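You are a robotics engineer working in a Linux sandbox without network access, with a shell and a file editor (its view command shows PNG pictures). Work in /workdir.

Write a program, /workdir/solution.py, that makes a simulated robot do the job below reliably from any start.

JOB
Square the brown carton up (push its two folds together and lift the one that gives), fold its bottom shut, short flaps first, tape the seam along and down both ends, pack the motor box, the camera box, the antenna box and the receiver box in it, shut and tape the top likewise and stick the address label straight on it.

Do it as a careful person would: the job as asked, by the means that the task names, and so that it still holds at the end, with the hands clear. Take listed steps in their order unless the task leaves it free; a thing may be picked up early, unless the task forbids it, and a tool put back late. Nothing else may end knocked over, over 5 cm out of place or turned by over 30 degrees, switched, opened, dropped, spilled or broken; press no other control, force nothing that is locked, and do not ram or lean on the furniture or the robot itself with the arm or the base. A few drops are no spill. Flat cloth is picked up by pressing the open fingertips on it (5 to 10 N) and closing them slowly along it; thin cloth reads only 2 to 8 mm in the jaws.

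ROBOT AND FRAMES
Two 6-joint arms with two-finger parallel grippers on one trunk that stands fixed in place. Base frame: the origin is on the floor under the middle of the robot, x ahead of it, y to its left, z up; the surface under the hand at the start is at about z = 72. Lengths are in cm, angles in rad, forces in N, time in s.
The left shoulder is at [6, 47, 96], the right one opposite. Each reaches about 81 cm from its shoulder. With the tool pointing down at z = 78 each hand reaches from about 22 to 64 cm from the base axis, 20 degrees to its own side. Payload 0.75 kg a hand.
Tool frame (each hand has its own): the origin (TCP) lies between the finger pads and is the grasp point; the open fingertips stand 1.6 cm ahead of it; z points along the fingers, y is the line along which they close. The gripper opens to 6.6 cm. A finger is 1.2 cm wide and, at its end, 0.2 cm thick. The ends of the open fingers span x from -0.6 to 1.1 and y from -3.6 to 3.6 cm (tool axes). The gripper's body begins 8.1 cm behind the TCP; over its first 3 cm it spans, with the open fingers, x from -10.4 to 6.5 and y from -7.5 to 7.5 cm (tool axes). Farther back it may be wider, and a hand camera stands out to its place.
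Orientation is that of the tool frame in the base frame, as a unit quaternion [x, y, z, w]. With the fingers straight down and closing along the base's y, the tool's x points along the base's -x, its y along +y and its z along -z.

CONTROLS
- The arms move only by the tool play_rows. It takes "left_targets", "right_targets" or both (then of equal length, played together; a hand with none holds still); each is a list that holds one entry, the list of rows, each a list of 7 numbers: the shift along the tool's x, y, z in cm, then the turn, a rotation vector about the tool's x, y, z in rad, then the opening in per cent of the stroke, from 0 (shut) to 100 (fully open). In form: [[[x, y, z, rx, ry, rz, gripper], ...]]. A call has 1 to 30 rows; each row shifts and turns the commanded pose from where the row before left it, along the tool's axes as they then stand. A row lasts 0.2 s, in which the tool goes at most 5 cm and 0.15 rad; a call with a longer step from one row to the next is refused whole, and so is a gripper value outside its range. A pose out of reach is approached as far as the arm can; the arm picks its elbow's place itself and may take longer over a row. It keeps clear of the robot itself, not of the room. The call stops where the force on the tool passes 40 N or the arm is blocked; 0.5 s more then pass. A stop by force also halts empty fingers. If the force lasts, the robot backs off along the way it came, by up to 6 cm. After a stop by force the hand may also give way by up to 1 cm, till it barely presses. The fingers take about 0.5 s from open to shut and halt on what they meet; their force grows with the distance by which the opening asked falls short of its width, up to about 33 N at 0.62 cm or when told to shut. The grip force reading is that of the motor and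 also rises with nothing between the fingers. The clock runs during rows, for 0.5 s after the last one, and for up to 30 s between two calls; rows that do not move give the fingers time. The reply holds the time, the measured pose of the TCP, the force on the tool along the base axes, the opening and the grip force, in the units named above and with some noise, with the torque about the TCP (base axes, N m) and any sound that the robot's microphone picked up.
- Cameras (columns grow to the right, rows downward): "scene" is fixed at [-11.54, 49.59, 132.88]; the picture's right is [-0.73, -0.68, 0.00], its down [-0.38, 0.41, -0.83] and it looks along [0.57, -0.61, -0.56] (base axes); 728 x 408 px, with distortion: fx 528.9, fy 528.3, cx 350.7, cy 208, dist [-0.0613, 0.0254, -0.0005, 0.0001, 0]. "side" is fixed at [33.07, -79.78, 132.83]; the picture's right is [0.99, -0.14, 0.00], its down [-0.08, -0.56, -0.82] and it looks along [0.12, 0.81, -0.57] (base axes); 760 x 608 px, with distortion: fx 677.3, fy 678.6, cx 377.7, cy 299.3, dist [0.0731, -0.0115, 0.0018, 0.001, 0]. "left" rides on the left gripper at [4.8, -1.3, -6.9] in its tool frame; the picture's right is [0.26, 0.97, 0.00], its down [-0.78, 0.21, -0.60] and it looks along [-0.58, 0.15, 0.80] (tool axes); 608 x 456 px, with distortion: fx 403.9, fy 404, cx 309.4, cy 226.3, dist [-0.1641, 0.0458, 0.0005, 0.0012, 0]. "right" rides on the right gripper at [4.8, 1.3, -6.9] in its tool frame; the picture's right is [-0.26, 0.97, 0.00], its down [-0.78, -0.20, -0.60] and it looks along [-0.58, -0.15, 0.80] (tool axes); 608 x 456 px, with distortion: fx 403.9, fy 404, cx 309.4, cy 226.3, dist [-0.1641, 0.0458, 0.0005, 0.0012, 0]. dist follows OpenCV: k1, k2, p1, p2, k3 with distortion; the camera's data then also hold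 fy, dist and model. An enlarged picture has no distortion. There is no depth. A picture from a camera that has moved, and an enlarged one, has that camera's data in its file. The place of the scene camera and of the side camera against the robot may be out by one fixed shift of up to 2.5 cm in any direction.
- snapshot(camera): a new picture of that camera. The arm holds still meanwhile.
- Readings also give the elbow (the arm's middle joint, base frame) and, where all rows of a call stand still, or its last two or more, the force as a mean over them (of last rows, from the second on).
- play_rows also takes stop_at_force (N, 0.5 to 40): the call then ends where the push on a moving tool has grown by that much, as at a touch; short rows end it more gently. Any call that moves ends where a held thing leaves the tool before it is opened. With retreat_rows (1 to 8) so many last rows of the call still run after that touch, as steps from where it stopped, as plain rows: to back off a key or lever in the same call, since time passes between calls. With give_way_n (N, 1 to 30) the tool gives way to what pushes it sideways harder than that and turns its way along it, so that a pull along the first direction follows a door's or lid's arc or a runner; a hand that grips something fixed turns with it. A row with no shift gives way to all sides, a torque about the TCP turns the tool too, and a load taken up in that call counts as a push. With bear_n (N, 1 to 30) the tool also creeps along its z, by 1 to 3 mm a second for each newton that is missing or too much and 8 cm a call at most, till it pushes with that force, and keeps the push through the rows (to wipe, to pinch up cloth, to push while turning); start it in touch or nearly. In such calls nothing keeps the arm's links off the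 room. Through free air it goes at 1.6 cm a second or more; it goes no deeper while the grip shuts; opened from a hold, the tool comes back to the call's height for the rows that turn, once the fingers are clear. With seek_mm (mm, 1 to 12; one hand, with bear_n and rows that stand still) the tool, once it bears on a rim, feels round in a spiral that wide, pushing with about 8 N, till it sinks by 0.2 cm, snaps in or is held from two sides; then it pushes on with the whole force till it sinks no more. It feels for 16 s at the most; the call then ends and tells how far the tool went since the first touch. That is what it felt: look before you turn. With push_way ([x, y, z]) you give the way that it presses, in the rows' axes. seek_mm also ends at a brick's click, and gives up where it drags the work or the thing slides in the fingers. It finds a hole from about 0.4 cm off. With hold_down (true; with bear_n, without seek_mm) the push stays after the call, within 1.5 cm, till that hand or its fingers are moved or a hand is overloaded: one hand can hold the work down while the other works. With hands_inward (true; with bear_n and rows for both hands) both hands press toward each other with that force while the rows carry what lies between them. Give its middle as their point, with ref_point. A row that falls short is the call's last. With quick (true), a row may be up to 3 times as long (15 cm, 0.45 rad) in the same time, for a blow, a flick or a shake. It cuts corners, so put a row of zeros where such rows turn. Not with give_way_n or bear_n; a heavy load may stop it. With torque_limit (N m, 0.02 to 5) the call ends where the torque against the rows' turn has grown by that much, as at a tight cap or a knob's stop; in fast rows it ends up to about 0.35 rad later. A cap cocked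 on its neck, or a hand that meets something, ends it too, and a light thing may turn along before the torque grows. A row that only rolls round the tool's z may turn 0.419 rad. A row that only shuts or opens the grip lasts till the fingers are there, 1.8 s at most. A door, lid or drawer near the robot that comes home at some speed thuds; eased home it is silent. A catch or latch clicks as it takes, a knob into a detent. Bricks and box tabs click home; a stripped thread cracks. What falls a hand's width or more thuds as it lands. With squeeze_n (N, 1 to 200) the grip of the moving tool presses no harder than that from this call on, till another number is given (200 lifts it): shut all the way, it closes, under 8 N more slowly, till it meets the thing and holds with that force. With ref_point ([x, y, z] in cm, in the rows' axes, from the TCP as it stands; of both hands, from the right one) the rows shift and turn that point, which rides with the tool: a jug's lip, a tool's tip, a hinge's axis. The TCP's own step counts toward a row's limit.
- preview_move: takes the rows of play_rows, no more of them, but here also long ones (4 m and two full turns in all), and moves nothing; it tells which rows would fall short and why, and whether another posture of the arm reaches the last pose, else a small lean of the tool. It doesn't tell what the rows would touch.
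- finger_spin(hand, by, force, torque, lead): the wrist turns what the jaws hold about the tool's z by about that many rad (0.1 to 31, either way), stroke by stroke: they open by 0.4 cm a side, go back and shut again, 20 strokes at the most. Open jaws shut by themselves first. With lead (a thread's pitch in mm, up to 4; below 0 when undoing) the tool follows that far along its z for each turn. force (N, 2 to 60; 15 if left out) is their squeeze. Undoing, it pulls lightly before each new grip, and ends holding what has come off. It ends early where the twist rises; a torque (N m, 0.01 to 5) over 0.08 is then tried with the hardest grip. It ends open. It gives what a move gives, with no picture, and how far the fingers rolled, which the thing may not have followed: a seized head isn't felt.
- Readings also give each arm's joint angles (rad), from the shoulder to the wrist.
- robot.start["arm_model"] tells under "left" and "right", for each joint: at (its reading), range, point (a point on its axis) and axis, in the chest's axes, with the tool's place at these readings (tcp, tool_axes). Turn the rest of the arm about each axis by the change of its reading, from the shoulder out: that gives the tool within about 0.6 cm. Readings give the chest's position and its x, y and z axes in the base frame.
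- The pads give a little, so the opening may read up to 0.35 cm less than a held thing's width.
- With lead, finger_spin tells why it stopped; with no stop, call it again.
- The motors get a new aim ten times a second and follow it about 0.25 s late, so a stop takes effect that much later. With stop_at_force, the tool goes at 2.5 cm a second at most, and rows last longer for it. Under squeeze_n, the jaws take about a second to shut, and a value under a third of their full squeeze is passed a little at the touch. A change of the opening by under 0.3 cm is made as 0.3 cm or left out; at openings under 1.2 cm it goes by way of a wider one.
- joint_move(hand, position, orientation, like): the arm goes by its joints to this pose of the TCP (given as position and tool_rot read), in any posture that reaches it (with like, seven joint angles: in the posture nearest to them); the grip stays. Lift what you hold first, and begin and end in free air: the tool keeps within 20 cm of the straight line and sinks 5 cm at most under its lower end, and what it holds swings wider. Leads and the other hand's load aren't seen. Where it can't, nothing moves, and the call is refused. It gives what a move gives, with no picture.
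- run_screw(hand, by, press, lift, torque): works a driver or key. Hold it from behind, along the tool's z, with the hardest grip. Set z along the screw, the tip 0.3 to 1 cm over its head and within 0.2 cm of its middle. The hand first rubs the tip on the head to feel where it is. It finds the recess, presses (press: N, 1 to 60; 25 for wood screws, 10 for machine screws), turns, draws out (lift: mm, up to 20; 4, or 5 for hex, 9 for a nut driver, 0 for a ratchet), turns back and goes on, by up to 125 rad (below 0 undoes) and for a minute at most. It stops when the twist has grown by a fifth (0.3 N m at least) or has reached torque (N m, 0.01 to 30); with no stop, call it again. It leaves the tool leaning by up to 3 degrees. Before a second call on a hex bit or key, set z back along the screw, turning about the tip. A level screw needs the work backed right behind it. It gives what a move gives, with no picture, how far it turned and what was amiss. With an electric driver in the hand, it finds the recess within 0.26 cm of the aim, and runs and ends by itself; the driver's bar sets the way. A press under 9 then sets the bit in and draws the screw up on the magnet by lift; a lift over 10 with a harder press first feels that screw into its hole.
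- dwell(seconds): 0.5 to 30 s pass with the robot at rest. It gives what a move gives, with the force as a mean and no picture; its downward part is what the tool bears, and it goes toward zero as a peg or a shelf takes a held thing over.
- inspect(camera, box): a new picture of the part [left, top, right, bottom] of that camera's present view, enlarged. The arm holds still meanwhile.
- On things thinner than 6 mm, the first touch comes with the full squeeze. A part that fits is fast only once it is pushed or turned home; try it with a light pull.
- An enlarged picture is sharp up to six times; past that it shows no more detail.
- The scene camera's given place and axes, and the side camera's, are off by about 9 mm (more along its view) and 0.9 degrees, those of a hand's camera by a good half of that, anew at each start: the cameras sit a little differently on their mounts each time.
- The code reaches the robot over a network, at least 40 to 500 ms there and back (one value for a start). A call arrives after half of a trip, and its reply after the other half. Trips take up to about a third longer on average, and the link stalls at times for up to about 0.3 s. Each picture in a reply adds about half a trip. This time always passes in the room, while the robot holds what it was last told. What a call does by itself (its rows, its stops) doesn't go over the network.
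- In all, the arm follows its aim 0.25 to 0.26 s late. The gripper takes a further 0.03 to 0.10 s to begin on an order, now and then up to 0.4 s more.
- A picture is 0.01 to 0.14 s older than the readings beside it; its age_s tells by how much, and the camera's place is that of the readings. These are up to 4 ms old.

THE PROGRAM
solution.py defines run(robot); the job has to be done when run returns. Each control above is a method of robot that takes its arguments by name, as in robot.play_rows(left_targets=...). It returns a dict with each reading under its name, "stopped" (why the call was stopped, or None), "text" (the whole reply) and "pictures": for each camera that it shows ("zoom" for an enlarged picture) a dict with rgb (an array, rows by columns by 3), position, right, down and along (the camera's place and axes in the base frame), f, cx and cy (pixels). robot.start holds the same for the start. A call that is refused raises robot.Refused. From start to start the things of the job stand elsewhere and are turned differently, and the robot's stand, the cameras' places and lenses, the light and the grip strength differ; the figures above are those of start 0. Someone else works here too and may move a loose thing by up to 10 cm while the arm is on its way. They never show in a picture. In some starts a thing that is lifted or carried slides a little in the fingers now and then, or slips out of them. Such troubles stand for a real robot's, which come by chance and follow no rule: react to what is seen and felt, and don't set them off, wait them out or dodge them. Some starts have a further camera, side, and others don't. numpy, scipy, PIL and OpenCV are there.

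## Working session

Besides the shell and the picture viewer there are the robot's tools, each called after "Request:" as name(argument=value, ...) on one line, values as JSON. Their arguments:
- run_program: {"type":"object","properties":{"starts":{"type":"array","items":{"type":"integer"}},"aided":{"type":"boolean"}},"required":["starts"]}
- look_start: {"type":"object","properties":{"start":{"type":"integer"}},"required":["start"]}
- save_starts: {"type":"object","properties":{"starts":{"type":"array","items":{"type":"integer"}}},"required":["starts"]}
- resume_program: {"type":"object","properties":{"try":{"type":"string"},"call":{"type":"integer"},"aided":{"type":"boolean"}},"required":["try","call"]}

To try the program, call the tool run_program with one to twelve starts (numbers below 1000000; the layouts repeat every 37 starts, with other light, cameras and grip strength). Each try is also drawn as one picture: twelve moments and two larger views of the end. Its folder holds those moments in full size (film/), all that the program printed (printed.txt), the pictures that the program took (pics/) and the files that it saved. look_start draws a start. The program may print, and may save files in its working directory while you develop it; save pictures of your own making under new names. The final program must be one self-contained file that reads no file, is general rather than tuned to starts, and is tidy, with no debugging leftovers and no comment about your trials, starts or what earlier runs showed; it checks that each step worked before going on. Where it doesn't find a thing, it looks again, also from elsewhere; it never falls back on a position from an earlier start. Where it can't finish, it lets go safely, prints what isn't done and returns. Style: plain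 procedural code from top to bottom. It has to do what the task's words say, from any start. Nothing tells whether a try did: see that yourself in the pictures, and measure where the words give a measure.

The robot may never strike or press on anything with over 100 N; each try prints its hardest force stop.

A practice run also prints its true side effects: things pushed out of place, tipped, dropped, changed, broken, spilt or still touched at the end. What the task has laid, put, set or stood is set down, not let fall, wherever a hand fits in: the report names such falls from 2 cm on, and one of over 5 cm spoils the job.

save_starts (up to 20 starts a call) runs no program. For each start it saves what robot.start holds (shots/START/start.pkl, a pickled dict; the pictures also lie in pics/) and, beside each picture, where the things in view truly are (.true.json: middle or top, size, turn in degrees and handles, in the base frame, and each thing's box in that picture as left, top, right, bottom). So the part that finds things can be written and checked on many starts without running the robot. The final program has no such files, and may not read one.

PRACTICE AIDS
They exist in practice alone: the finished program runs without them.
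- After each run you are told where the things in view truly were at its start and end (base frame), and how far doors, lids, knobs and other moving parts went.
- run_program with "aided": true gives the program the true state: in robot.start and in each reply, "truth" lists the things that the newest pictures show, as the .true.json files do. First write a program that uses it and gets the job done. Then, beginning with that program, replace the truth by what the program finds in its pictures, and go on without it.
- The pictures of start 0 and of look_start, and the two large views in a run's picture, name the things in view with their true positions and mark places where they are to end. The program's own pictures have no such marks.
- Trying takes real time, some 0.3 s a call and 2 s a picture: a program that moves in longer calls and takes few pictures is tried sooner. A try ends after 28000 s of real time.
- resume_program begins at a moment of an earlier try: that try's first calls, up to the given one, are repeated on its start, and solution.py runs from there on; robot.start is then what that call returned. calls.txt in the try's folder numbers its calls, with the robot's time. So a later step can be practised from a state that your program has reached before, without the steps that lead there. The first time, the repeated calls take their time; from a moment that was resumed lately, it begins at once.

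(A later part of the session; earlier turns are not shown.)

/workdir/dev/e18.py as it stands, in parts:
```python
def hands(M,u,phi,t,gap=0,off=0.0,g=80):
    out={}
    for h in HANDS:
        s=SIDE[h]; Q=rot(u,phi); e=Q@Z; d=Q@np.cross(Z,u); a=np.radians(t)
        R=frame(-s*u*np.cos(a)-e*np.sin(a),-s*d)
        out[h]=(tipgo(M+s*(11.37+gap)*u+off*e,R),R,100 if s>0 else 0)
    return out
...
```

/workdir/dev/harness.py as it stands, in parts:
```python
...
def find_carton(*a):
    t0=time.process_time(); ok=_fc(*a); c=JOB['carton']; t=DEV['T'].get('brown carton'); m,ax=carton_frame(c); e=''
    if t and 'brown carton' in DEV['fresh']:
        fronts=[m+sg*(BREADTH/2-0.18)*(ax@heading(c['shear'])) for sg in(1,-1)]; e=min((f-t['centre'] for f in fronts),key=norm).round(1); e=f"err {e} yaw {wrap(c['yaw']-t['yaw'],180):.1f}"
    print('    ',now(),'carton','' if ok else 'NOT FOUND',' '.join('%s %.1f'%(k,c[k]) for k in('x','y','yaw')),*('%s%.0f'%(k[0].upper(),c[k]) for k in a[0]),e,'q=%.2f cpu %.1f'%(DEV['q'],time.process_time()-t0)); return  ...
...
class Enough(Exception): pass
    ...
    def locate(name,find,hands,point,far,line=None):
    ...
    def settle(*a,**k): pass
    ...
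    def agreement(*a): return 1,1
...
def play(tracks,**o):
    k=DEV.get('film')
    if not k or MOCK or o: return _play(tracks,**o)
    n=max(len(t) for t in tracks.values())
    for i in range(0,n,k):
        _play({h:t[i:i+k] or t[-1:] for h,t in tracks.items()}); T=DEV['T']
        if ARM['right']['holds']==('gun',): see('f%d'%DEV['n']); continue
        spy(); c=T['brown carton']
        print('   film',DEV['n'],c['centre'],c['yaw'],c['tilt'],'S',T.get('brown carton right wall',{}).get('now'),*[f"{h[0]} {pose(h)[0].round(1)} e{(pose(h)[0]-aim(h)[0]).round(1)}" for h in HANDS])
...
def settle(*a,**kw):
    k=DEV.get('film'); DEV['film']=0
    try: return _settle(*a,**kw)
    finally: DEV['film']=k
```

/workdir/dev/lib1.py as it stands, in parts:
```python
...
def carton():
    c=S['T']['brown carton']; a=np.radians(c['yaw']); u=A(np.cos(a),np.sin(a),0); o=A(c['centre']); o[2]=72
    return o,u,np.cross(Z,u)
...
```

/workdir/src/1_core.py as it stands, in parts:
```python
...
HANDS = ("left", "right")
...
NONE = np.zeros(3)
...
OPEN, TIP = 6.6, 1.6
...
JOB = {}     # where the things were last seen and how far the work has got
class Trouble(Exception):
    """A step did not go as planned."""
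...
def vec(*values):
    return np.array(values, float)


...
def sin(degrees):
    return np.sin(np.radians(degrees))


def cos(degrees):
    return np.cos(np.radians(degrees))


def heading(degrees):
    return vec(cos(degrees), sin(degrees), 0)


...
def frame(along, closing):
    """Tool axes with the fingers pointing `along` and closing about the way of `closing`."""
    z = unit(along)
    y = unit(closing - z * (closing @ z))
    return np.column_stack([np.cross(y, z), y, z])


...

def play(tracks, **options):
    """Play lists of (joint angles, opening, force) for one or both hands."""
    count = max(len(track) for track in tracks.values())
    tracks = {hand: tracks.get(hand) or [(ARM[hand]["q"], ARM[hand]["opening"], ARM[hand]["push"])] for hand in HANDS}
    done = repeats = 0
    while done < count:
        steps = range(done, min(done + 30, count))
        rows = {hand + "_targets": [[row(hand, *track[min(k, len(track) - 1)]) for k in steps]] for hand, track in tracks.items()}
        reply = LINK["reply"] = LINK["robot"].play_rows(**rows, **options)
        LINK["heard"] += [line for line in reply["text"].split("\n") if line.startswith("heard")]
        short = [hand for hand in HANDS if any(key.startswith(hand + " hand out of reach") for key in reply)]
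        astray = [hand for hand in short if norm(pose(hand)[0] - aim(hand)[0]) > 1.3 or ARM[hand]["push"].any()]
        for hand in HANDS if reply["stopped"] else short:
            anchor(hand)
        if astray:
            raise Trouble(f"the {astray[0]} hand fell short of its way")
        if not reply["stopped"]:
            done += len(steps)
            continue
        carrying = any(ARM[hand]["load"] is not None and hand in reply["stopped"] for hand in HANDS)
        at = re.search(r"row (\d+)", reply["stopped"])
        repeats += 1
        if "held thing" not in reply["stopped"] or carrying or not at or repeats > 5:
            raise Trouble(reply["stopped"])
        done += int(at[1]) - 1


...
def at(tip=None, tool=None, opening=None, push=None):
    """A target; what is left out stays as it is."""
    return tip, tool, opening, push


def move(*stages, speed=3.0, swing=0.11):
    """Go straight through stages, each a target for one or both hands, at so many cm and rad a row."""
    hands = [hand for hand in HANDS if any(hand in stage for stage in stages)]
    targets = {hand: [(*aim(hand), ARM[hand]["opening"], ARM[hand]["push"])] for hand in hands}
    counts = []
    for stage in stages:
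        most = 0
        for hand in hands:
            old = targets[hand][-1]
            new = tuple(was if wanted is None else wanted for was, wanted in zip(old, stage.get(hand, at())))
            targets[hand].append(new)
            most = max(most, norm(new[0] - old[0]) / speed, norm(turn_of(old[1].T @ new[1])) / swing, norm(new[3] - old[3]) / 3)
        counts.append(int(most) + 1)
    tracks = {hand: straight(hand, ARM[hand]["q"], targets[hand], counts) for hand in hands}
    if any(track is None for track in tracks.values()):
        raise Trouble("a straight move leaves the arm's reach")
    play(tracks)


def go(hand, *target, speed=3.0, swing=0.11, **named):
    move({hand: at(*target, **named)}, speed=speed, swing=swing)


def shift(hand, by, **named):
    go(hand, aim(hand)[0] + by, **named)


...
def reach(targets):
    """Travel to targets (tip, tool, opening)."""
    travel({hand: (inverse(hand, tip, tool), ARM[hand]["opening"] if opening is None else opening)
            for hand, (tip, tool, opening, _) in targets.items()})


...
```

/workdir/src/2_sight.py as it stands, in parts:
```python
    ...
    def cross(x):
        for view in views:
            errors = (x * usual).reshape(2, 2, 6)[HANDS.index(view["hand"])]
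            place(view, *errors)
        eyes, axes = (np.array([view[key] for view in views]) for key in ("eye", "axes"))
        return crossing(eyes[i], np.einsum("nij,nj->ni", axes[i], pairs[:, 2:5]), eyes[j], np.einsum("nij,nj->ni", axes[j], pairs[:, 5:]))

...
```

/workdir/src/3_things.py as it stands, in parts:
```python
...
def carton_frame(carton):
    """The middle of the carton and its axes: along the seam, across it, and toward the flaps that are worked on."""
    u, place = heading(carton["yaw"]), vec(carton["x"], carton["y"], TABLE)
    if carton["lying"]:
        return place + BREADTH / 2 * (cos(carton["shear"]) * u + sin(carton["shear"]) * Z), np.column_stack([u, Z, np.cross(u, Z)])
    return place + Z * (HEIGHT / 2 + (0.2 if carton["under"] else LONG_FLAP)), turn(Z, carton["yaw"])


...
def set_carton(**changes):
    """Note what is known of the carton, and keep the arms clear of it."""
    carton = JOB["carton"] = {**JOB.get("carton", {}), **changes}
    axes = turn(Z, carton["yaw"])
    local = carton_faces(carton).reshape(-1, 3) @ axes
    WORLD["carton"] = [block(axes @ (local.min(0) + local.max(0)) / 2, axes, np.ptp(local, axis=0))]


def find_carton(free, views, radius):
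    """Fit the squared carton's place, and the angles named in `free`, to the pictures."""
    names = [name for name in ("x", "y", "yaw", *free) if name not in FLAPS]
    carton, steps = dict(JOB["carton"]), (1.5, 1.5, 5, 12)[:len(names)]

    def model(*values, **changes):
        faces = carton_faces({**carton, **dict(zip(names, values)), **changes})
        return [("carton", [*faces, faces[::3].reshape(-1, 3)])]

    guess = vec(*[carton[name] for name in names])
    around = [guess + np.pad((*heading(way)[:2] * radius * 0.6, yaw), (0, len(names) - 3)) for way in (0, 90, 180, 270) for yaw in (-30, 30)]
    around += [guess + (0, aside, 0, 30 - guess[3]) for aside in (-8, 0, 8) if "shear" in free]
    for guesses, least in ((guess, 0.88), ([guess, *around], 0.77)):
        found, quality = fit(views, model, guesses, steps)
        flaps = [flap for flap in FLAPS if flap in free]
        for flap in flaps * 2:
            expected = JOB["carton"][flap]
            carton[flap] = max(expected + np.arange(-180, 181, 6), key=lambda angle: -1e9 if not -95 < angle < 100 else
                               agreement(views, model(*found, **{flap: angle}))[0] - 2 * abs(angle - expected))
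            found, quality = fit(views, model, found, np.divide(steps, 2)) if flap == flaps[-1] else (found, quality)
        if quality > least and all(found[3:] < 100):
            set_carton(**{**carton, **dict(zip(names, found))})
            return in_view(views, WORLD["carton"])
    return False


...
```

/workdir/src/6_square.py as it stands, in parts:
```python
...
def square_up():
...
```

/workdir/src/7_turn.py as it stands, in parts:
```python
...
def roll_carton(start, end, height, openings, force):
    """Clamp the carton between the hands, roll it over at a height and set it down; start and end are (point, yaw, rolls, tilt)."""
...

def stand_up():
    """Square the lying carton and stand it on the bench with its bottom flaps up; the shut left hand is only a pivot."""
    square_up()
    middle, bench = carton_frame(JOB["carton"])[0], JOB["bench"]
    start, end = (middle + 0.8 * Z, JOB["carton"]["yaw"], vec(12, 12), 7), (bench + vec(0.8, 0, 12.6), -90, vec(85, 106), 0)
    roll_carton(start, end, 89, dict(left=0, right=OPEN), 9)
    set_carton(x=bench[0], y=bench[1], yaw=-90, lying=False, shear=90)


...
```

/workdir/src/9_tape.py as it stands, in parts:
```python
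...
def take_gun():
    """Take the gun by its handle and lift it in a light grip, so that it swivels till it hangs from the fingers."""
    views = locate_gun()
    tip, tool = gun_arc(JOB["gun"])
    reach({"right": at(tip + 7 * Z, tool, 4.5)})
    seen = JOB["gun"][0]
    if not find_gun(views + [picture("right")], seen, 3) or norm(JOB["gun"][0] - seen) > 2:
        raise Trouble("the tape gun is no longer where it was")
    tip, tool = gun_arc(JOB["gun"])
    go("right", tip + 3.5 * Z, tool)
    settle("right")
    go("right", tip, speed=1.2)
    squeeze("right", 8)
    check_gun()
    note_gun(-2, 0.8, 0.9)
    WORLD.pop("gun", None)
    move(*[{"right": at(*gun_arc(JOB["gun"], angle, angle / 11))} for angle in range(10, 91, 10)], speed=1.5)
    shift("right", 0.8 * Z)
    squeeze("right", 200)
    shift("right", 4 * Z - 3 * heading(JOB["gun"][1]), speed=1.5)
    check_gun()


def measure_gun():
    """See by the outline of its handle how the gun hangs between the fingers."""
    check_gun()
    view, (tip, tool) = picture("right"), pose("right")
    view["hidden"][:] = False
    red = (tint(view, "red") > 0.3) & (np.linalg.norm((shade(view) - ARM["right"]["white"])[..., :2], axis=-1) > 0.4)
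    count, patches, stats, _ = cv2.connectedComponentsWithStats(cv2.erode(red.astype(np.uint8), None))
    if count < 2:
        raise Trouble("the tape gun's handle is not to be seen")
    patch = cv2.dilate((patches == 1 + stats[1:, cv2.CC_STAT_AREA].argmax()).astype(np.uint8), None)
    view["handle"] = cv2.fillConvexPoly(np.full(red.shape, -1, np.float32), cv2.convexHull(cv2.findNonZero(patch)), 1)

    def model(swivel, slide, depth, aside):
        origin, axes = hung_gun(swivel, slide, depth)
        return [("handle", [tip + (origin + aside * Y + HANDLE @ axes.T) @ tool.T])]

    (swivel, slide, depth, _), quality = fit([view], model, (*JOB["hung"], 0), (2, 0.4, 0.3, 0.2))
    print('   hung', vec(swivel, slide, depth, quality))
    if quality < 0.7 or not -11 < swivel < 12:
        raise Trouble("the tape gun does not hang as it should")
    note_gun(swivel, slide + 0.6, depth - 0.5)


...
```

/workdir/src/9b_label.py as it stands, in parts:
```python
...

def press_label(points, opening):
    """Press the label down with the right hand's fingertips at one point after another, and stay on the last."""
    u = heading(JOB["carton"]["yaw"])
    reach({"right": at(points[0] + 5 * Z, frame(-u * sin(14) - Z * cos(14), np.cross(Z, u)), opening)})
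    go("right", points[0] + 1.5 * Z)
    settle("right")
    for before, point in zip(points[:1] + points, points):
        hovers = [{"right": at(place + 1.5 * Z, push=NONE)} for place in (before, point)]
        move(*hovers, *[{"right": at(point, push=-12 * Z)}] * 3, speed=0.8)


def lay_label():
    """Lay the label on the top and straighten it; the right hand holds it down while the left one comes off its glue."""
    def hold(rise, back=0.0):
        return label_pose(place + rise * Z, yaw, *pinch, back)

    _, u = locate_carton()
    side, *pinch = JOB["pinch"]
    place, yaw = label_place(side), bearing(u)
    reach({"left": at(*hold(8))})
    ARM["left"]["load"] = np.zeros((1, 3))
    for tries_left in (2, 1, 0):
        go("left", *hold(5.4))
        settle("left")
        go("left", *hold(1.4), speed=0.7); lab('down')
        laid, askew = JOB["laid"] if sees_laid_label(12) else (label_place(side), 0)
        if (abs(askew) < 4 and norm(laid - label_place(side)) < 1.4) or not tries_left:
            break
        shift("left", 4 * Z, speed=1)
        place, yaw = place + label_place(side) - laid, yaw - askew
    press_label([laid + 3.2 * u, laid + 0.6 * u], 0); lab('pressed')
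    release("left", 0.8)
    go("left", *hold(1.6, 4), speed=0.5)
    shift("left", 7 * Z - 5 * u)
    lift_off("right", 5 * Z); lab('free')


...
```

```bash
cd /workdir; for r in 117_start3 120_start3 121_start3; do echo == $r; W=150 dev/lg $r "tape_half2|^ +4[23][0-9]\.[0-9] carton" | head -32; done
```

```text
== 117_start3
CHECKPOINT tape_half2 call 230 t=426.9 real=442
431.3 carton x 36.3 y -9.7 yaw -271.8 N90 R95 F90 L95 err [-0.3 -0.2 0.1] yaw -0.8 q=0.91
tw eased plan 192.6 true-plan 0.4 hands-aim -0.3 span -0.2 mid err [ 0. 0.1 -0.2] mid [39.5 -9.9 87.5] true [ 43.1 -24.7 84.6]
465.0 carton x 39.4 y -9.8 yaw -166.4 N90 R95 F84 L95 err [-0.2 -0.1 0.1] yaw 0.6 q=0.92
tw eased plan 90.0 true-plan -7.0 hands-aim 0.0 span 1.0 mid err [ 0.3 -0.1 -0.4] mid [37.3 -9.1 87.2] true [ 54.5 -10.9 84.7]
493.1 carton x 38.9 y -9.1 yaw -98.1 N90 R95 F84 L95 err [-0.3 -0.2 0.1] yaw -1.1 q=0.93
tw eased plan 90.0 true-plan -1.0 hands-aim -0.9 span -0.1 mid err [ 0. 0.1 -0.1] mid [37. -8.9 87.5] true [52.6 -8.9 84.6]
513.1 carton x 37.0 y -8.8 yaw -90.8 N90 R95 F84 L95 err [-0.3 -0.1 0.1] yaw 0.2 q=0.93
530.9 gun err [-0.9 -0.6] yaw -1.6 q=0.84 (old)
533.7 gun err [-0.6 -0.6] yaw -1.2 q=0.88 
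hung [3.1 0.37 0.51 0.95]
560.5 heard: rip
down t=560.5 roller uvz [-2.4 -0.9 0.7] swivel 2.0 (3.1) play -0.0 off model [0. 0.3 0.4] F [10. 7. 11.] w 2.18 grip 21.9 
565.9 heard: rip, rip, rip
edge t=565.9 roller uvz [ 8.6 -0.7 0.6] swivel 2.8 (3.1) play 2.5 off model [0.2 1.3 0.8] F [10. 4. 7.] w 2.2 grip 21.9 
571.1 heard: rip, snap
571.1 STOP stopped in row 20 (right hand): the held thing left the tool; the commanded pose is now the measured one
TROUBLE 571.1 call 302 tape_half:1736 > run_tape:1705 > move:414 > play:2193 > play:376 stopped in row 20 (right hand): the held thing left the tool; 
tape half: stopped in row 20 (right hand): the held thing left the tool; the commanded pose is now the measured one
579.3 carton x 36.8 y -8.9 yaw -91.6 N84 R95 F90 L95 err [-0.4 -0.2 0.1] yaw -0.6 q=0.93
590.3 find_gun gun NOT FOUND q=0.75
593.8 find_gun gun NOT FOUND q=0.12
598.5 find_gun gun NOT FOUND q=0.72
602.6 find_gun gun NOT FOUND q=0.26
TROUBLE 602.6 call 321 tape_half:1735 > take_gun:1624 > locate_gun:1595 > locate:986 the tape gun is not to be seen
tape half: the tape gun is not to be seen
613.8 carton x 37.0 y -8.9 yaw -91.4 N84 R95 F90 L95 err [-0.4 -0.1 0.1] yaw -0.4 q=0.93
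624.9 find_gun gun NOT FOUND q=0.15
629.2 find_gun gun NOT FOUND q=0.00
633.5 find_gun gun NOT FOUND q=0.69
638.4 find_gun gun NOT FOUND q=-0.10
TROUBLE 638.4 call 340 tape_half:1735 > take_gun:1624 > locate_gun:1595 > locate:986 the tape gun is not to be seen
== 120_start3
432.3 carton x 36.2 y -9.7 yaw -271.4 N90 R95 F90 L95 err [-0.3 -0.3 0.1] yaw -0.4 q=0.91
tw eased plan 192.6 true-plan -0.6 hands-aim -0.8 span 0.2 mid err [ 0. 0.1 -0.3] mid [39.5 -9.9 87.4] true [ 43. -24.5 84.6]
466.1 carton x 39.5 y -9.8 yaw -167.8 N90 R95 F78 L95 err [-0.2 -0.3 0.1] yaw 0.2 q=0.92
tw eased plan 90.0 true-plan -5.0 hands-aim -1.1 span 0.7 mid err [ 0.3 -0. -0.3] mid [37.3 -9. 87.3] true [ 53.8 -10.4 84.7]
493.2 carton x 38.2 y -9.1 yaw -95.9 N90 R95 F84 L95 err [-0.3 -0.1 0.1] yaw -0.9 q=0.93
511.3 gun err [-0.9 -0.7] yaw -0.9 q=0.83 (old)
514.4 gun err [-0.5 -0.6] yaw -1.1 q=0.88 
hung [-0.43 0.03 0.93 0.95]
f282 t=537.5 roller uvz [12.7 -0.9 4.4] swivel -1.7 (-0.4) play 0.5 off model [-0.3 0.7 0.6] F [-1. -1. -0.] w 2.18 grip 21.6 
f284 t=538.9 roller uvz [ 3.4 -0.5 3.4] swivel -1.7 (-0.4) play 0.1 off model [-0.3 0.4 0.6] F [-10. -7. -12.] w 2.18 grip 21.4 
f286 t=540.1 roller uvz [-1.9 -0.5 2. ] swivel -1.6 (-0.4) play -0.0 off model [-0.2 0.3 0.7] F [-10. -8. -12.] w 2.18 grip 21.1 
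542.3 heard: rip
f289 t=542.3 roller uvz [-2.7 -0.6 0.7] swivel -1.6 (-0.4) play -0.1 off model [-0.1 0.3 0.7] F [7. 6. 2.] w 2.18 grip 21.3 
f291 t=543.8 roller uvz [-2.7 -0.4 0.7] swivel -1.5 (-0.4) play -0.4 off model [-0. 0.2 0.6] F [10. 7. 12.] w 2.18 grip 22.1 
down t=543.8 roller uvz [-2.7 -0.4 0.7] swivel -1.5 (-0.4) play -0.4 off model [-0. 0.2 0.6] F [10. 7. 12.] w 2.18 grip 22.1 
f294 t=545.2 roller uvz [-2.7 -0.4 0.7] swivel -1.4 (-0.4) play 0.4 off model [0. 0.6 0.7] F [-8. -6. -4.] w 2.18 grip 21.1 
546.6 heard: rip
f296 t=546.6 roller uvz [-1.5 -0.4 0.7] swivel -1.4 (-0.4) play 2.3 off model [-0.1 1.3 0.9] F [10. 9. 10.] w 2.2 grip 21.6 
548.0 heard: rip
f298 t=548.0 roller uvz [ 0.6 -0.5 0.6] swivel -1.3 (-0.4) play 2.0 off model [-0.1 1.2 0.9] F [10. 7. 10.] w 2.2 grip 21.9 
549.5 heard: rip
f300 t=549.5 roller uvz [ 2.4 -0.5 0.7] swivel -1.0 (-0.4) play 2.3 off model [0. 1.3 0.8] F [10. 6. 9.] w 2.2 grip 21.9 
550.8 heard: rip
f302 t=550.8 roller uvz [ 4.2 -0.4 0.7] swivel -0.8 (-0.4) play 2.4 off model [0.1 1.3 0.9] F [10. 6. 8.] w 2.2 grip 22.0 
552.2 heard: rip
f304 t=552.2 roller uvz [ 6.1 -0.4 0.7] swivel -0.8 (-0.4) play 3.0 off model [-0. 1.5 0.9] F [9. 4. 6.] w 2.2 grip 21.7 
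553.7 heard: rip
f306 t=553.7 roller uvz [ 8.2 -0.4 0.7] swivel -1.2 (-0.4) play 3.1 off model [-0.2 1.5 0.9] F [10. 3. 6.] w 2.2 grip 21.9 
edge t=553.7 roller uvz [ 8.2 -0.4 0.7] swivel -1.2 (-0.4) play 3.1 off model [-0.2 1.5 0.9] F [10. 3. 6.] w 2.2 grip 21.9 
555.2 heard: rip
f309 t=555.2 roller uvz [ 9.3 -0.8 0.7] swivel -0.7 (-0.4) play 2.8 off model [0. 1.5 0.8] F [11. 3. 5.] w 2.2 grip 21.2 
f311 t=556.6 roller uvz [10.5 -0.5 0.7] swivel -1.0 (-0.4) play 1.6 off model [-0.1 0.9 0.8] F [11. 2. 2.] w 2.2 grip 21.7 
== 121_start3
432.4 carton x 36.3 y -9.8 yaw -272.3 N90 R95 F90 L95 err [-0.2 -0.3 0.1] yaw -1.3 q=0.91
tw eased plan 192.6 true-plan 0.4 hands-aim -0.3 span -0.4 mid err [ 0.1 0.2 -0.1] mid [39.6 -9.8 87.5] true [ 43.2 -24.6 84.6]
466.7 carton x 39.5 y -9.8 yaw -167.0 N90 R95 F84 L95 err [-0.3 -0.2 0.1] yaw -0.0 q=0.92
tw eased plan 90.0 true-plan -8.0 hands-aim -0.5 span 0.8 mid err [ 0.2 -0.1 -0.5] mid [37.2 -9.1 87.1] true [ 54.3 -11. 84.7]
493.9 carton x 38.8 y -9.1 yaw -98.5 N90 R95 F84 L95 err [-0.3 -0.3 0.1] yaw -0.5 q=0.93
tw eased plan 90.0 true-plan 0.0 hands-aim -0.5 span -0.2 mid err [0.1 0. 0. ] mid [37.1 -9. 87.7] true [52.8 -8.8 84.6]
514.3 carton x 37.1 y -8.8 yaw -91.2 N90 R95 F84 L95 err [-0.3 -0.2 0.1] yaw -1.2 q=0.93
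531.9 gun err [-0.9 -0.7] yaw -0.8 q=0.83 (old)
534.8 gun err [-0.6 -0.6] yaw -1.0 q=0.88 
hung [1.62 0.19 0.73 0.93]
lean30 t=558.0 roller uvz [22.3 -0.9 4.8] swivel 0.7 (1.6) play -0.1 off model [-0.4 0.3 -0.1] F [12. -2. 4.] w 2.18 grip 21.9 
lean46 t=560.6 roller uvz [22.3 -1. 4.7] swivel 0.4 (1.6) play -0.3 off model [-0.6 0. -0.1] F [ 0. 1. -2.] w 2.18 grip 21.7 
lean55 t=562.4 roller uvz [22.4 -1. 4.4] swivel 0.9 (1.6) play -0.3 off model [-0.4 -0. 0. ] F [ 0. -0. -2.] w 2.18 grip 21.6 
lean62 t=564.0 roller uvz [22.5 -0.9 4.3] swivel 0.4 (1.6) play -0.3 off model [-0.6 -0.1 -0. ] F [ 1. 2. -2.] w 2.18 grip 21.4 
lean62 t=565.0 roller uvz [22.5 -0.9 4.3] swivel 0.3 (1.6) play -0.6 off model [-0.6 -0.2 -0.1] F [-0. 2. -2.] w 2.18 grip 21.6 
lean68 t=566.6 roller uvz [22.4 -1.2 4.2] swivel 0.7 (1.6) play -0.7 off model [-0.5 -0.2 -0.1] F [ 0. 2. -1.] w 2.18 grip 21.9 
lean25 t=571.8 roller uvz [22.8 -0.7 4.9] swivel 0.4 (1.6) play -1.0 off model [-0.5 -0. -0.2] F [-10. -1. -13.] w 2.18 grip 21.2 
578.0 heard: rip
down t=578.0 roller uvz [-1.5 -0.3 0.7] swivel 0.7 (1.6) play -1.1 off model [-0.1 -0.1 -0. ] F [10. 8. 11.] w 2.18 grip 21.8 
hover t=580.4 roller uvz [-1.7 -0.3 2.6] swivel 0.7 (1.6) play -1.1 off model [-0. -0.1 0.6] F [-11. -9. -14.] w 2.18 grip 21.6 
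hover t=581.5 roller uvz [-1.7 -0.6 2.9] swivel 1.2 (1.6) play -1.1 off model [ 0. -0.1 0.6] F [-12. -10. -15.] w 2.18 grip 22.0 
hover t=582.5 roller uvz [-1.7 -0.3 3.3] swivel 0.5 (1.6) play -1.1 off model [-0.2 -0.1 0.5] F [-12. -9. -15.] w 2.18 grip 21.9 
hover t=583.5 roller uvz [-1.7 -0.4 3.5] swivel 0.5 (1.6) play -1.0 off model [-0.1 -0. 0.6] F [-12. -8. -15.] w 2.18 grip 21.5 
589.8 heard: rip, rip, rip
edge t=589.8 roller uvz [ 9.2 -0.5 0.6] swivel 1.7 (1.6) play 1.4 off model [0.2 0.9 0.7] F [10. 4. 6.] w 2.2 grip 21.7 
over t=595.5 roller uvz [13.9 -1.1 -3.5] swivel 2.3 (1.6) play -0.9 off model [ 0.3 -0.3 0.6] F [-1. 2. -1.] w 2.18 grip 22.1 
597.8 heard: rip
w2 t=597.8 roller uvz [12.4 -0.2 -4.4] swivel 1.8 (1.6) play -7.1 off model [ 0.1 -2.8 0.1] F [ 9. -12. -6.] w 2.33 grip 21.8 
tab t=599.8 roller uvz [12.4 -0. -6.6] swivel 2.0 (1.6) play -7.0 off model [ 0.2 -2.8 0.2] F [-0. -9. 2.] w 2.35 grip 21.6 
603.6 heard: rip, rip
up t=603.6 roller uvz [12.3 -0.5 -1.1] swivel 2.2 (1.6) play -7.5 off model [ 0.3 -3.1 0.1] F [ 4. -7. -11.] w 2.44 grip 22.7 
610.3 heard: snapawk: warning: escape sequence `\.' treated as plain `.'
awk: warning: escape sequence `\.' treated as plain `.'
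awk: warning: escape sequence `\.' treated as plain `.'
```

```bash
cd /workdir; W=170 dev/lg 120_start3 "^ +f311" | head -12; echo; W=170 dev/lg 115_start6 "^ +7[01][0-9].[0-9] gun" | head -14; echo; W=170 dev/lg 110_start8 "^ +12[89][0-9].[0-9] gun" | head; diff src/9_tape.py bak/src_1000/9_tape.py
```

```text
f311 t=556.6 roller uvz [10.5 -0.5 0.7] swivel -1.0 (-0.4) play 1.6 off model [-0.1 0.9 0.8] F [11. 2. 2.] w 2.2 grip 21.7 
f313 t=558.0 roller uvz [12.4 -0.7 -0.2] swivel -1.4 (-0.4) play -1.3 off model [-0.3 -0.2 0.6] F [13. 1. -1.] w 2.18 grip 21.2 
f315 t=559.4 roller uvz [12.8 -0.7 0.3] swivel -0.8 (-0.4) play -1.0 off model [-0.1 -0.2 0.7] F [ 1. 1. -0.] w 2.18 grip 22.0 
f317 t=560.8 roller uvz [14.2 -0.7 -5.5] swivel -1.3 (-0.4) play -11.0 off model [-0.3 -4.8 2.7] F [0. 1. 0.] w 2.18 grip 21.0 
562.0 heard: snap, thud
562.0 STOP stopped in row 1 (right hand): the held thing left the tool; the commanded pose is now the measured one
TROUBLE 562.0 call 319 tape_half:1736 > g:2207 > run_tape:1705 > move:414 > play:2199 > play:376 stopped in row 1 (right hand): the held thing left the tool; the commande
tape half: stopped in row 1 (right hand): the held thing left the tool; the commanded pose is now the measured one
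carton [46.0, -9.8, 84.6] 85.0 90 Bb=90.6 Fb=90.5 Lb=93.5 Rb=96.5
Stopped, because stopped in row 1 (right hand): the held thing left the tool; the commanded pose is now the measured one. Not done: taping the bottom, packing the boxes, 
CHECKPOINT end call 323 t=567.5 real=505


1294.1 gun err [-1. -0.8] yaw -1.6 q=0.71 (old)
1296.4 gun err [-1.1 -0.8] yaw -1.5 q=0.51 
1307.8 STOP stopped in row 9 (right hand): the held thing left the tool; the commanded pose is now the measured one
TROUBLE 1307.8 call 714 tape_half:1715 > take_gun:1618 > move:413 > play:375 stopped in row 9 (right hand): the held thing left the tool; the commanded pose is now the me
tape half: stopped in row 9 (right hand): the held thing left the tool; the commanded pose is now the measured one
1316.8 carton x 39.5 y -10.2 yaw -92.6 N90 R95 F90 L95 err [-0.3 -0.7 0. ] yaw -1.6 q=0.86
1327.9 gun err [-0.9 -0.7] yaw -0.5 q=0.77 (old)
1330.3 gun err [-1. -0.6] yaw -0.7 q=0.54 
hung [-2.69 -0.34 0.82 0.94]
1356.8 heard: rip
121,122c121
<     move(roller(10.8, 1, 42, -6 * Z), roller(11, 0.6, 62, -4 * Z), speed=0.8, swing=0.06); see('leant')
<     move(roller(13.6, 0, 62, -2 * Z), roller(13.2, -1.8, 62), speed=0.8); see('over')
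---
>     move(roller(11, 1.1, 38, -3 * Z), roller(13.2, 0.8, 46), roller(14, -2.8, 62), speed=0.8, swing=0.06)
126c125
<     move({**roller(12, -5.6, 62, -4 * u), "left": at(push=-16 * Z)}, speed=0.6); see('again')
---
>     move({**roller(14, 1.2, 62), "left": at(push=-16 * Z)}, roller(14, -5.6, 62), speed=0.8)
```

```bash
cd /workdir; cp -r src bak/src_1325; python3 - <<'P'
import re
def sub(f,a,b):
    s=open(f).read(); assert s.count(a)==1,(f,a,s.count(a)); open(f,'w').write(s.replace(a,b))
sub('src/3_things.py','''            set_carton(**{**carton, **dict(zip(names, found))})
''','''            set_carton(**{**carton, **dict(zip(names, found)), "match": agreement(views, model(*found))[0]})
''')
sub('src/7_turn.py','''def stand_up():
    """Square the lying carton and stand it on the bench with its bottom flaps up; the shut left hand is only a pivot."""
    square_up()
    middle, bench = carton_frame(JOB["carton"])[0], JOB["bench"]
    start, end = (middle + 0.8 * Z, JOB["carton"]["yaw"], vec(12, 12), 7), (bench + vec(0.8, 0, 12.6), -90, vec(85, 106), 0)
    roll_carton(start, end, 89, dict(left=0, right=OPEN), 9)
    set_carton(x=bench[0], y=bench[1], yaw=-90, lying=False, shear=90)
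''','''def find_rolled_carton(views, radius):
    """Find the carton near the bench, lying or standing, whichever fits the pictures better."""
    fits = []
    for lying in (True, False):
        set_carton(x=JOB["bench"][0], y=JOB["bench"][1], yaw=-90, lying=lying, shear=90)
        fits += [JOB["carton"]] if find_carton((), views, radius) else []
    set_carton(**max(fits, key=lambda carton: carton["match"], default={}))
    return bool(fits)


def stand_up():
    """Square the lying carton and stand it on the bench with its bottom flaps up; the shut left hand is only a pivot."""
    bench = JOB["bench"]
    for _ in range(4):
        if "rolled" in JOB:
            locate("carton", find_rolled_carton, HANDS, bench + 12 * Z, 42, -Y)
        if not JOB["carton"]["lying"]:
            return
        square_up()
        start = carton_frame(JOB["carton"])[0] + 0.8 * Z, JOB["carton"]["yaw"], vec(12, 12), 7
        JOB["rolled"] = True
        roll_carton(start, (bench + vec(0.8, 0, 12.6), -90, vec(85, 106), 0), 89, dict(left=0, right=OPEN), 8)
        set_carton(x=bench[0], y=bench[1], yaw=-90, lying=False, shear=90)
    raise Trouble("the carton does not roll over")
''')
sub('src/9_tape.py','angle, angle / 11)','angle, angle / 7)')
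sub('src/9_tape.py','not -11 < swivel < 12','not -11 < swivel < 14')
sub('src/1_core.py','def play(tracks, **options):\n    """Play lists of (joint angles, opening, force) for one or both hands."""','def play(tracks, most=30, **options):\n    """Play lists of (joint angles, opening, force) for one or both hands, at most so many rows to a call."""')
sub('src/1_core.py','min(done + 30, count)','min(done + most, count)')
sub('src/1_core.py','''        play(tracks)
        for hand in ways:''','''        play(tracks, most=18)
        for hand in ways:''')
sub('src/9b_label.py','''def press_label(points, opening):
    """Press the label down with the right hand's fingertips at one point after another, and stay on the last."""
    u = heading(JOB["carton"]["yaw"])
    reach({"right": at(points[0] + 5 * Z, frame(-u * sin(14) - Z * cos(14), np.cross(Z, u)), opening)})
    go("right", points[0] + 1.5 * Z)
    settle("right")
    for before, point in zip(points[:1] + points, points):
        hovers = [{"right": at(place + 1.5 * Z, push=NONE)} for place in (before, point)]
        move(*hovers, *[{"right": at(point, push=-12 * Z)}] * 3, speed=0.8)
''','''def dab(before, point):
    """Hop from one point of the label to the next with the right hand's fingertips, and press there."""
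    hovers = [{"right": at(place + 1.5 * Z, push=NONE)} for place in (before, point)]
    move(*hovers, *[{"right": at(point, push=-12 * Z)}] * 3, speed=1)


def press_label(points, opening):
    """Press the label down at one point after another, and stay on the last."""
    u = heading(JOB["carton"]["yaw"])
    reach({"right": at(points[0] + 5 * Z, frame(-u * sin(14) - Z * cos(14), np.cross(Z, u)), opening)})
    go("right", points[0] + 1.5 * Z)
    settle("right")
    for before, point in zip(points[:1] + points, points):
        dab(before, point)
''')
sub('src/9b_label.py','''    shift("left", 7 * Z - 5 * u)
''','''    shift("left", 8 * Z - 7 * u)
    dab(laid + 0.6 * u, laid - 3.2 * u)
''')
P
grep -n "def play" -A3 dev/harness.py; sed -i "s/if not k or MOCK or o: return _play(tracks,\*\*o)/if not k or MOCK or o: return _play(tracks,**o)/" dev/harness.py
dev/r 110_start6/ck_tape_half1.pkl tape_half2; for sw in -10 0 9 13; do SW=$sw python3 dev/mock.py 6 110_start6/ck_tape_half1.pkl 2>&1 | tail -3 | cut -c1-200; done
```

```text
176:def play(tracks,**o):
177-    k=DEV.get('film')
178-    if not k or MOCK or o: return _play(tracks,**o)
179-    n=max(len(t) for t in tracks.values())
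13:21:03
CHECKPOINT tape_half2 call 235 t=464.4 real=2
END tape_half1 t 464.4 calls 235 real 2
MOCK OK 33 calls 464.4 s
CHECKPOINT tape_half2 call 235 t=464.4 real=2
END tape_half1 t 464.4 calls 235 real 2
MOCK OK 33 calls 464.4 s
CHECKPOINT tape_half2 call 235 t=464.4 real=2
END tape_half1 t 464.4 calls 235 real 2
MOCK OK 33 calls 464.4 s
CHECKPOINT tape_half2 call 235 t=464.4 real=2
END tape_half1 t 464.4 calls 235 real 2
MOCK OK 33 calls 464.4 s
```

```bash
cd /workdir; dev/r 117_start3/ck_tape_half2.pkl turn_over1
```

```text
13:21:22
```

Request:
resume_program(try="117_start3", call=230, aided=true)

```text
start 3: the program ran to its end; ended at 591 s after 82 calls; force stops 0; side effects: ct motor is still touched; ct camera is still touched; ct antenna is still touched; ct receiver is still touched; picture: runs/123_start3/film.png
truly, at the start (base frame, cm): brown carton middle [35.5, -13.5, 72.2], turned -95.0 degrees; motor box middle [30.8, 10.7, 74.0], turned 15.0 degrees; brown carton inside top [31.1, -13.1, 79.8], turned -95.0 degrees; camera box middle [51.9, 1.7, 73.8], turned -99.0 degrees; antenna box middle [41.3, 14.1, 73.4], turned 163.0 degrees; receiver box middle [42.1, 3.7, 73.2], turned 32.0 degrees; address label middle [53.4, 19.4, 79.5], turned -91.0 degrees; label feeder middle [57.2, 19.3, 75.7], turned -91.0 degrees; brown carton left wall middle [35.8, -10.0, 72.8], turned to 2.0 degrees (shut 90.0, open 0.0); brown carton left bottom flap middle [27.4, -9.2, 72.8], turned to 0.0 degrees (shut 90.0, open 0.0); brown carton front bottom flap middle [26.7, -12.7, 72.2], turned to 0.0 degrees (shut 90.0, open 0.0); brown carton back wall middle [34.2, -28.4, 73.1], turned to 178.0 degrees (shut 90.0, open 0.0);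 brown carton back bottom flap middle [25.4, -27.6, 73.1], turned to 0.0 degrees (shut 90.0, open 0.0); brown carton left top flap middle [44.3, -10.7, 72.8], turned to 0.0 degrees (shut 90.0, open 0.0); brown carton front top flap middle [44.4, -14.2, 72.2], turned to 0.0 degrees (shut 90.0, open 0.0); brown carton back top flap middle [43.1, -29.2, 73.1], turned to 0.0 degrees (shut 90.0, open 0.0)
truly, at the end (base frame, cm): brown carton middle [46.3, -10.1, 84.6], turned 86.0 degrees; motor box middle [13.7, 4.6, 85.3], turned 0.0 degrees; brown carton inside top [38.7, -9.5, 89.1], turned 86.0 degrees; camera box middle [14.0, -4.6, 85.1], turned 1.0 degrees; antenna box middle [3.7, 4.6, 84.7], turned -179.0 degrees; receiver box middle [3.7, -5.0, 84.5], turned 1.0 degrees; address label middle [53.4, 19.4, 79.5], turned -91.0 degrees; brown carton left bottom flap middle [38.2, -16.7, 89.1], turned to 93.4 degrees (shut 90.0, open 0.0); brown carton left wall middle [37.8, -20.5, 84.6], turned to 88.7 degrees (shut 90.0, open 0.0); brown carton front bottom flap middle [42.5, -9.8, 89.7], turned to 90.4 degrees (shut 90.0, open 0.0); brown carton back bottom flap middle [34.8, -8.9, 89.7], turned to 90.6 degrees (shut 90.0, open 0.0); brown carton left top flap middle [37.8, -20.5, 76.2], turned to 0.0 degrees (shut 90.0, open 0.0); brown carton back wall middle [31.0, -8.6, 84.6], turned to 91.3 degrees (shut 90.0, open 0.0); brown carton right bottom flap middle [39.2, -2.0, 88.9], turned to 96.1 degrees (shut 90.0, open 0.0); red tape gun middle [42.2, -53.8, 74.9], turned 19.0 degrees; brown carton front top flap middle [46.2, -10.1, 75.8], turned to 1.7 degrees (shut 90.0, open 0.0)
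truly, parts that move: brown carton left wall turns from 90 (shut) to 0 (open) degrees: 2 at the start, 2 to 88.7 on the way, 88.7 at the end; brown carton left bottom flap turns from 90 (shut) to 0 (open) degrees: 0 at the start, 0 to 95.4 on the way, 93.4 at the end; brown carton front bottom flap turns from 90 (shut) to 0 (open) degrees: 0 at the start, 0 to 90.5 on the way, 90.4 at the end; brown carton back wall turns from 90 (shut) to 0 (open) degrees: 178 at the start, 91.3 to 178 on the way, 91.3 at the end; brown carton back bottom flap turns from 90 (shut) to 0 (open) degrees: 0 at the start, 0 to 90.6 on the way, 90.6 at the end; brown carton left top flap turns from 90 (shut) to 0 (open) degrees: 0 at the start, 0 to 0 on the way, 0 at the end; brown carton front top flap turns from 90 (shut) to 0 (open) degrees: 0 at the start, 0 to 4.7 on the way, 1.7 at the end; brown carton back top flap turns from 90 (shut) to 0 (open) degrees: 0 at the start, -3.6 to 1 on the way, -1.2 at the end
END tape_half2 t 590.7 calls 312 real 128
```

```bash
cd /workdir; W=200 dev/lg 123_start3 "gun err"
```

```text
511.6 gun err [-0.9 -0.7] yaw -1.5 q=0.83 (old)
514.6 gun err [-0.6 -0.6] yaw -1.2 q=0.87 
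hung [1.8 0.25 0.75 0.95]
540.4 heard: rip
down t=540.4 roller uvz [-2.1 -0.5 0.7] swivel 0.9 (1.8) play -0.2 off model [-0.1 0.3 0. ] F [11. 7. 10.] w 2.18 grip 22.1 
545.8 heard: rip, rip, rip
edge t=545.8 roller uvz [ 8.3 -0.6 0.7] swivel 1.3 (1.8) play 2.9 off model [0. 1.5 0.9] F [9. 4. 5.] w 2.2 grip 21.4 
550.2 heard: rip
leant t=550.2 roller uvz [10. -1.4 0.8] swivel 1.2 (1.8) play 5.1 off model [-0.1 2.2 0.9] F [1. 0. 3.] w 2.27 grip 21.8 
over t=552.4 roller uvz [13.4 -0.7 -3.2] swivel 0.5 (1.8) play -3.3 off model [-0.5 -1.3 0.6] F [-1. -2. 1.] w 2.22 grip 22.3 
554.6 heard: rip
w2 t=554.6 roller uvz [12.2 -0.2 -4.5] swivel 1.2 (1.8) play -7.6 off model [-0.1 -3. 0.2] F [ 8. -14. -5.] w 2.33 grip 21.9 
tab t=556.6 roller uvz [12.1 -0. -6.6] swivel 1.0 (1.8) play -7.5 off model [-0.2 -2.9 0.2] F [ -1. -10. 0.] w 2.4 grip 21.6 
560.4 heard: rip, rip
up t=560.4 roller uvz [12.2 -0.7 -1.3] swivel 1.3 (1.8) play -8.6 off model [-0.1 -3.4 -0. ] F [ 2. -6. -13.] w 2.49 grip 21.7 
563.5 heard: rip
again t=563.5 roller uvz [12.1 -0.6 -7.2] swivel 1.5 (1.8) play -6.6 off model [-0.1 -2.6 0.3] F [-1. -2. 0.] w 2.31 grip 22.1 
569.9 heard: snap
off t=569.9 roller uvz [23.5 -1.1 -6.8] swivel 0.8 (1.8) play -6.7 off model [-0.2 -2.4 0.2] F [10. -1. -2.] w 2.31 grip 22.1 
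contrast [0.68 0.69]
contrast [0.64 0.66]
contrast [0.6 0.61]
contrast [0.35 0.36]
contrast [0.32 0.32]
carton [46.3, -10.1, 84.6] 86.0 90 Bb=90.6 Fb=90.4 Lb=93.4 Rb=96.1
CHECKPOINT turn_over1 call 312 t=590.7 real=128
```

View /workdir/runs/123_start3/film.png

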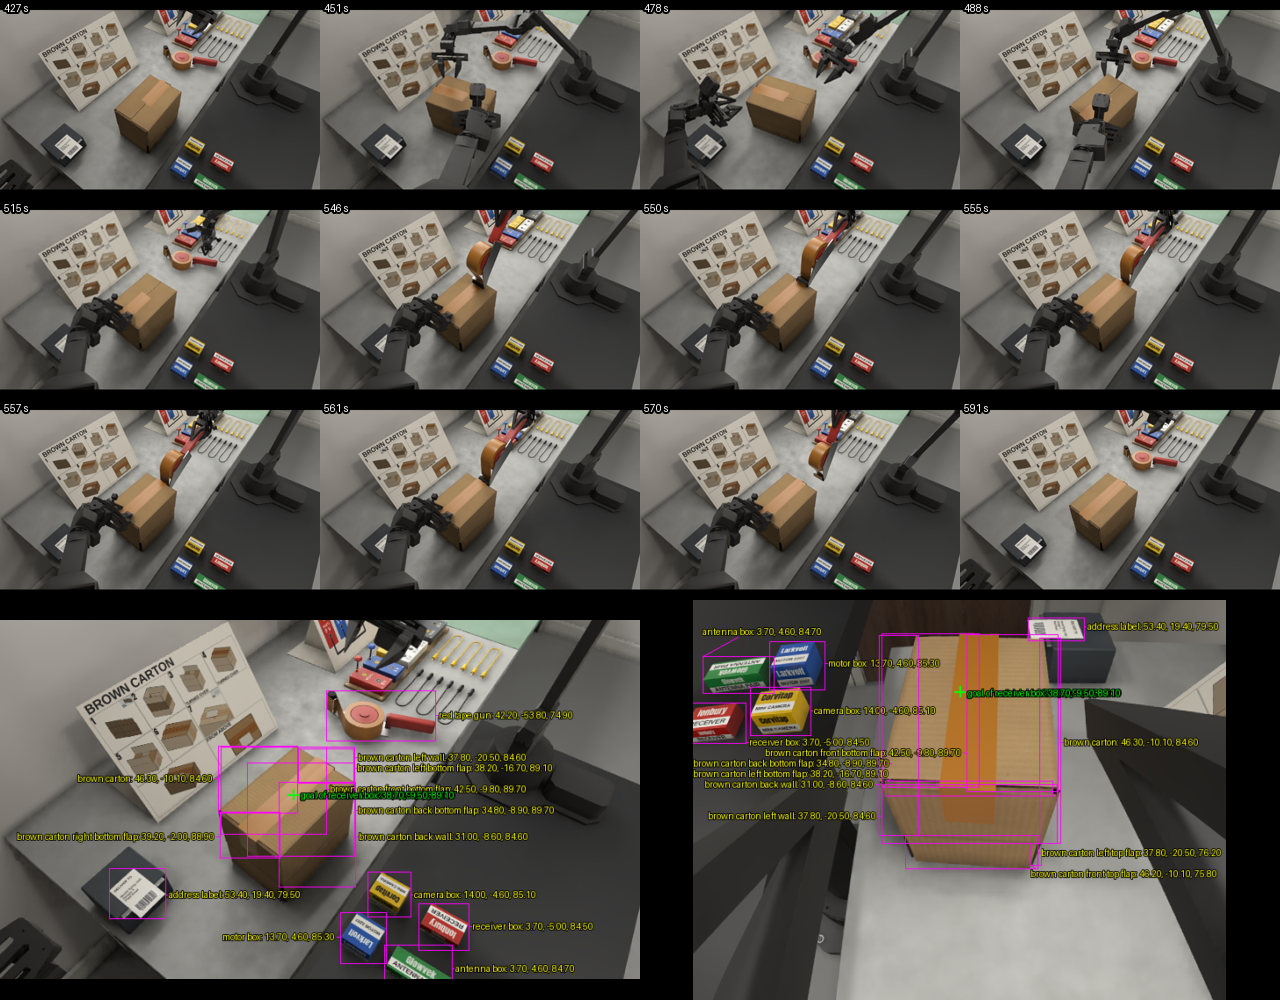

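```bash
cd /workdir; dev/r -
```

```text
13:24:14
```

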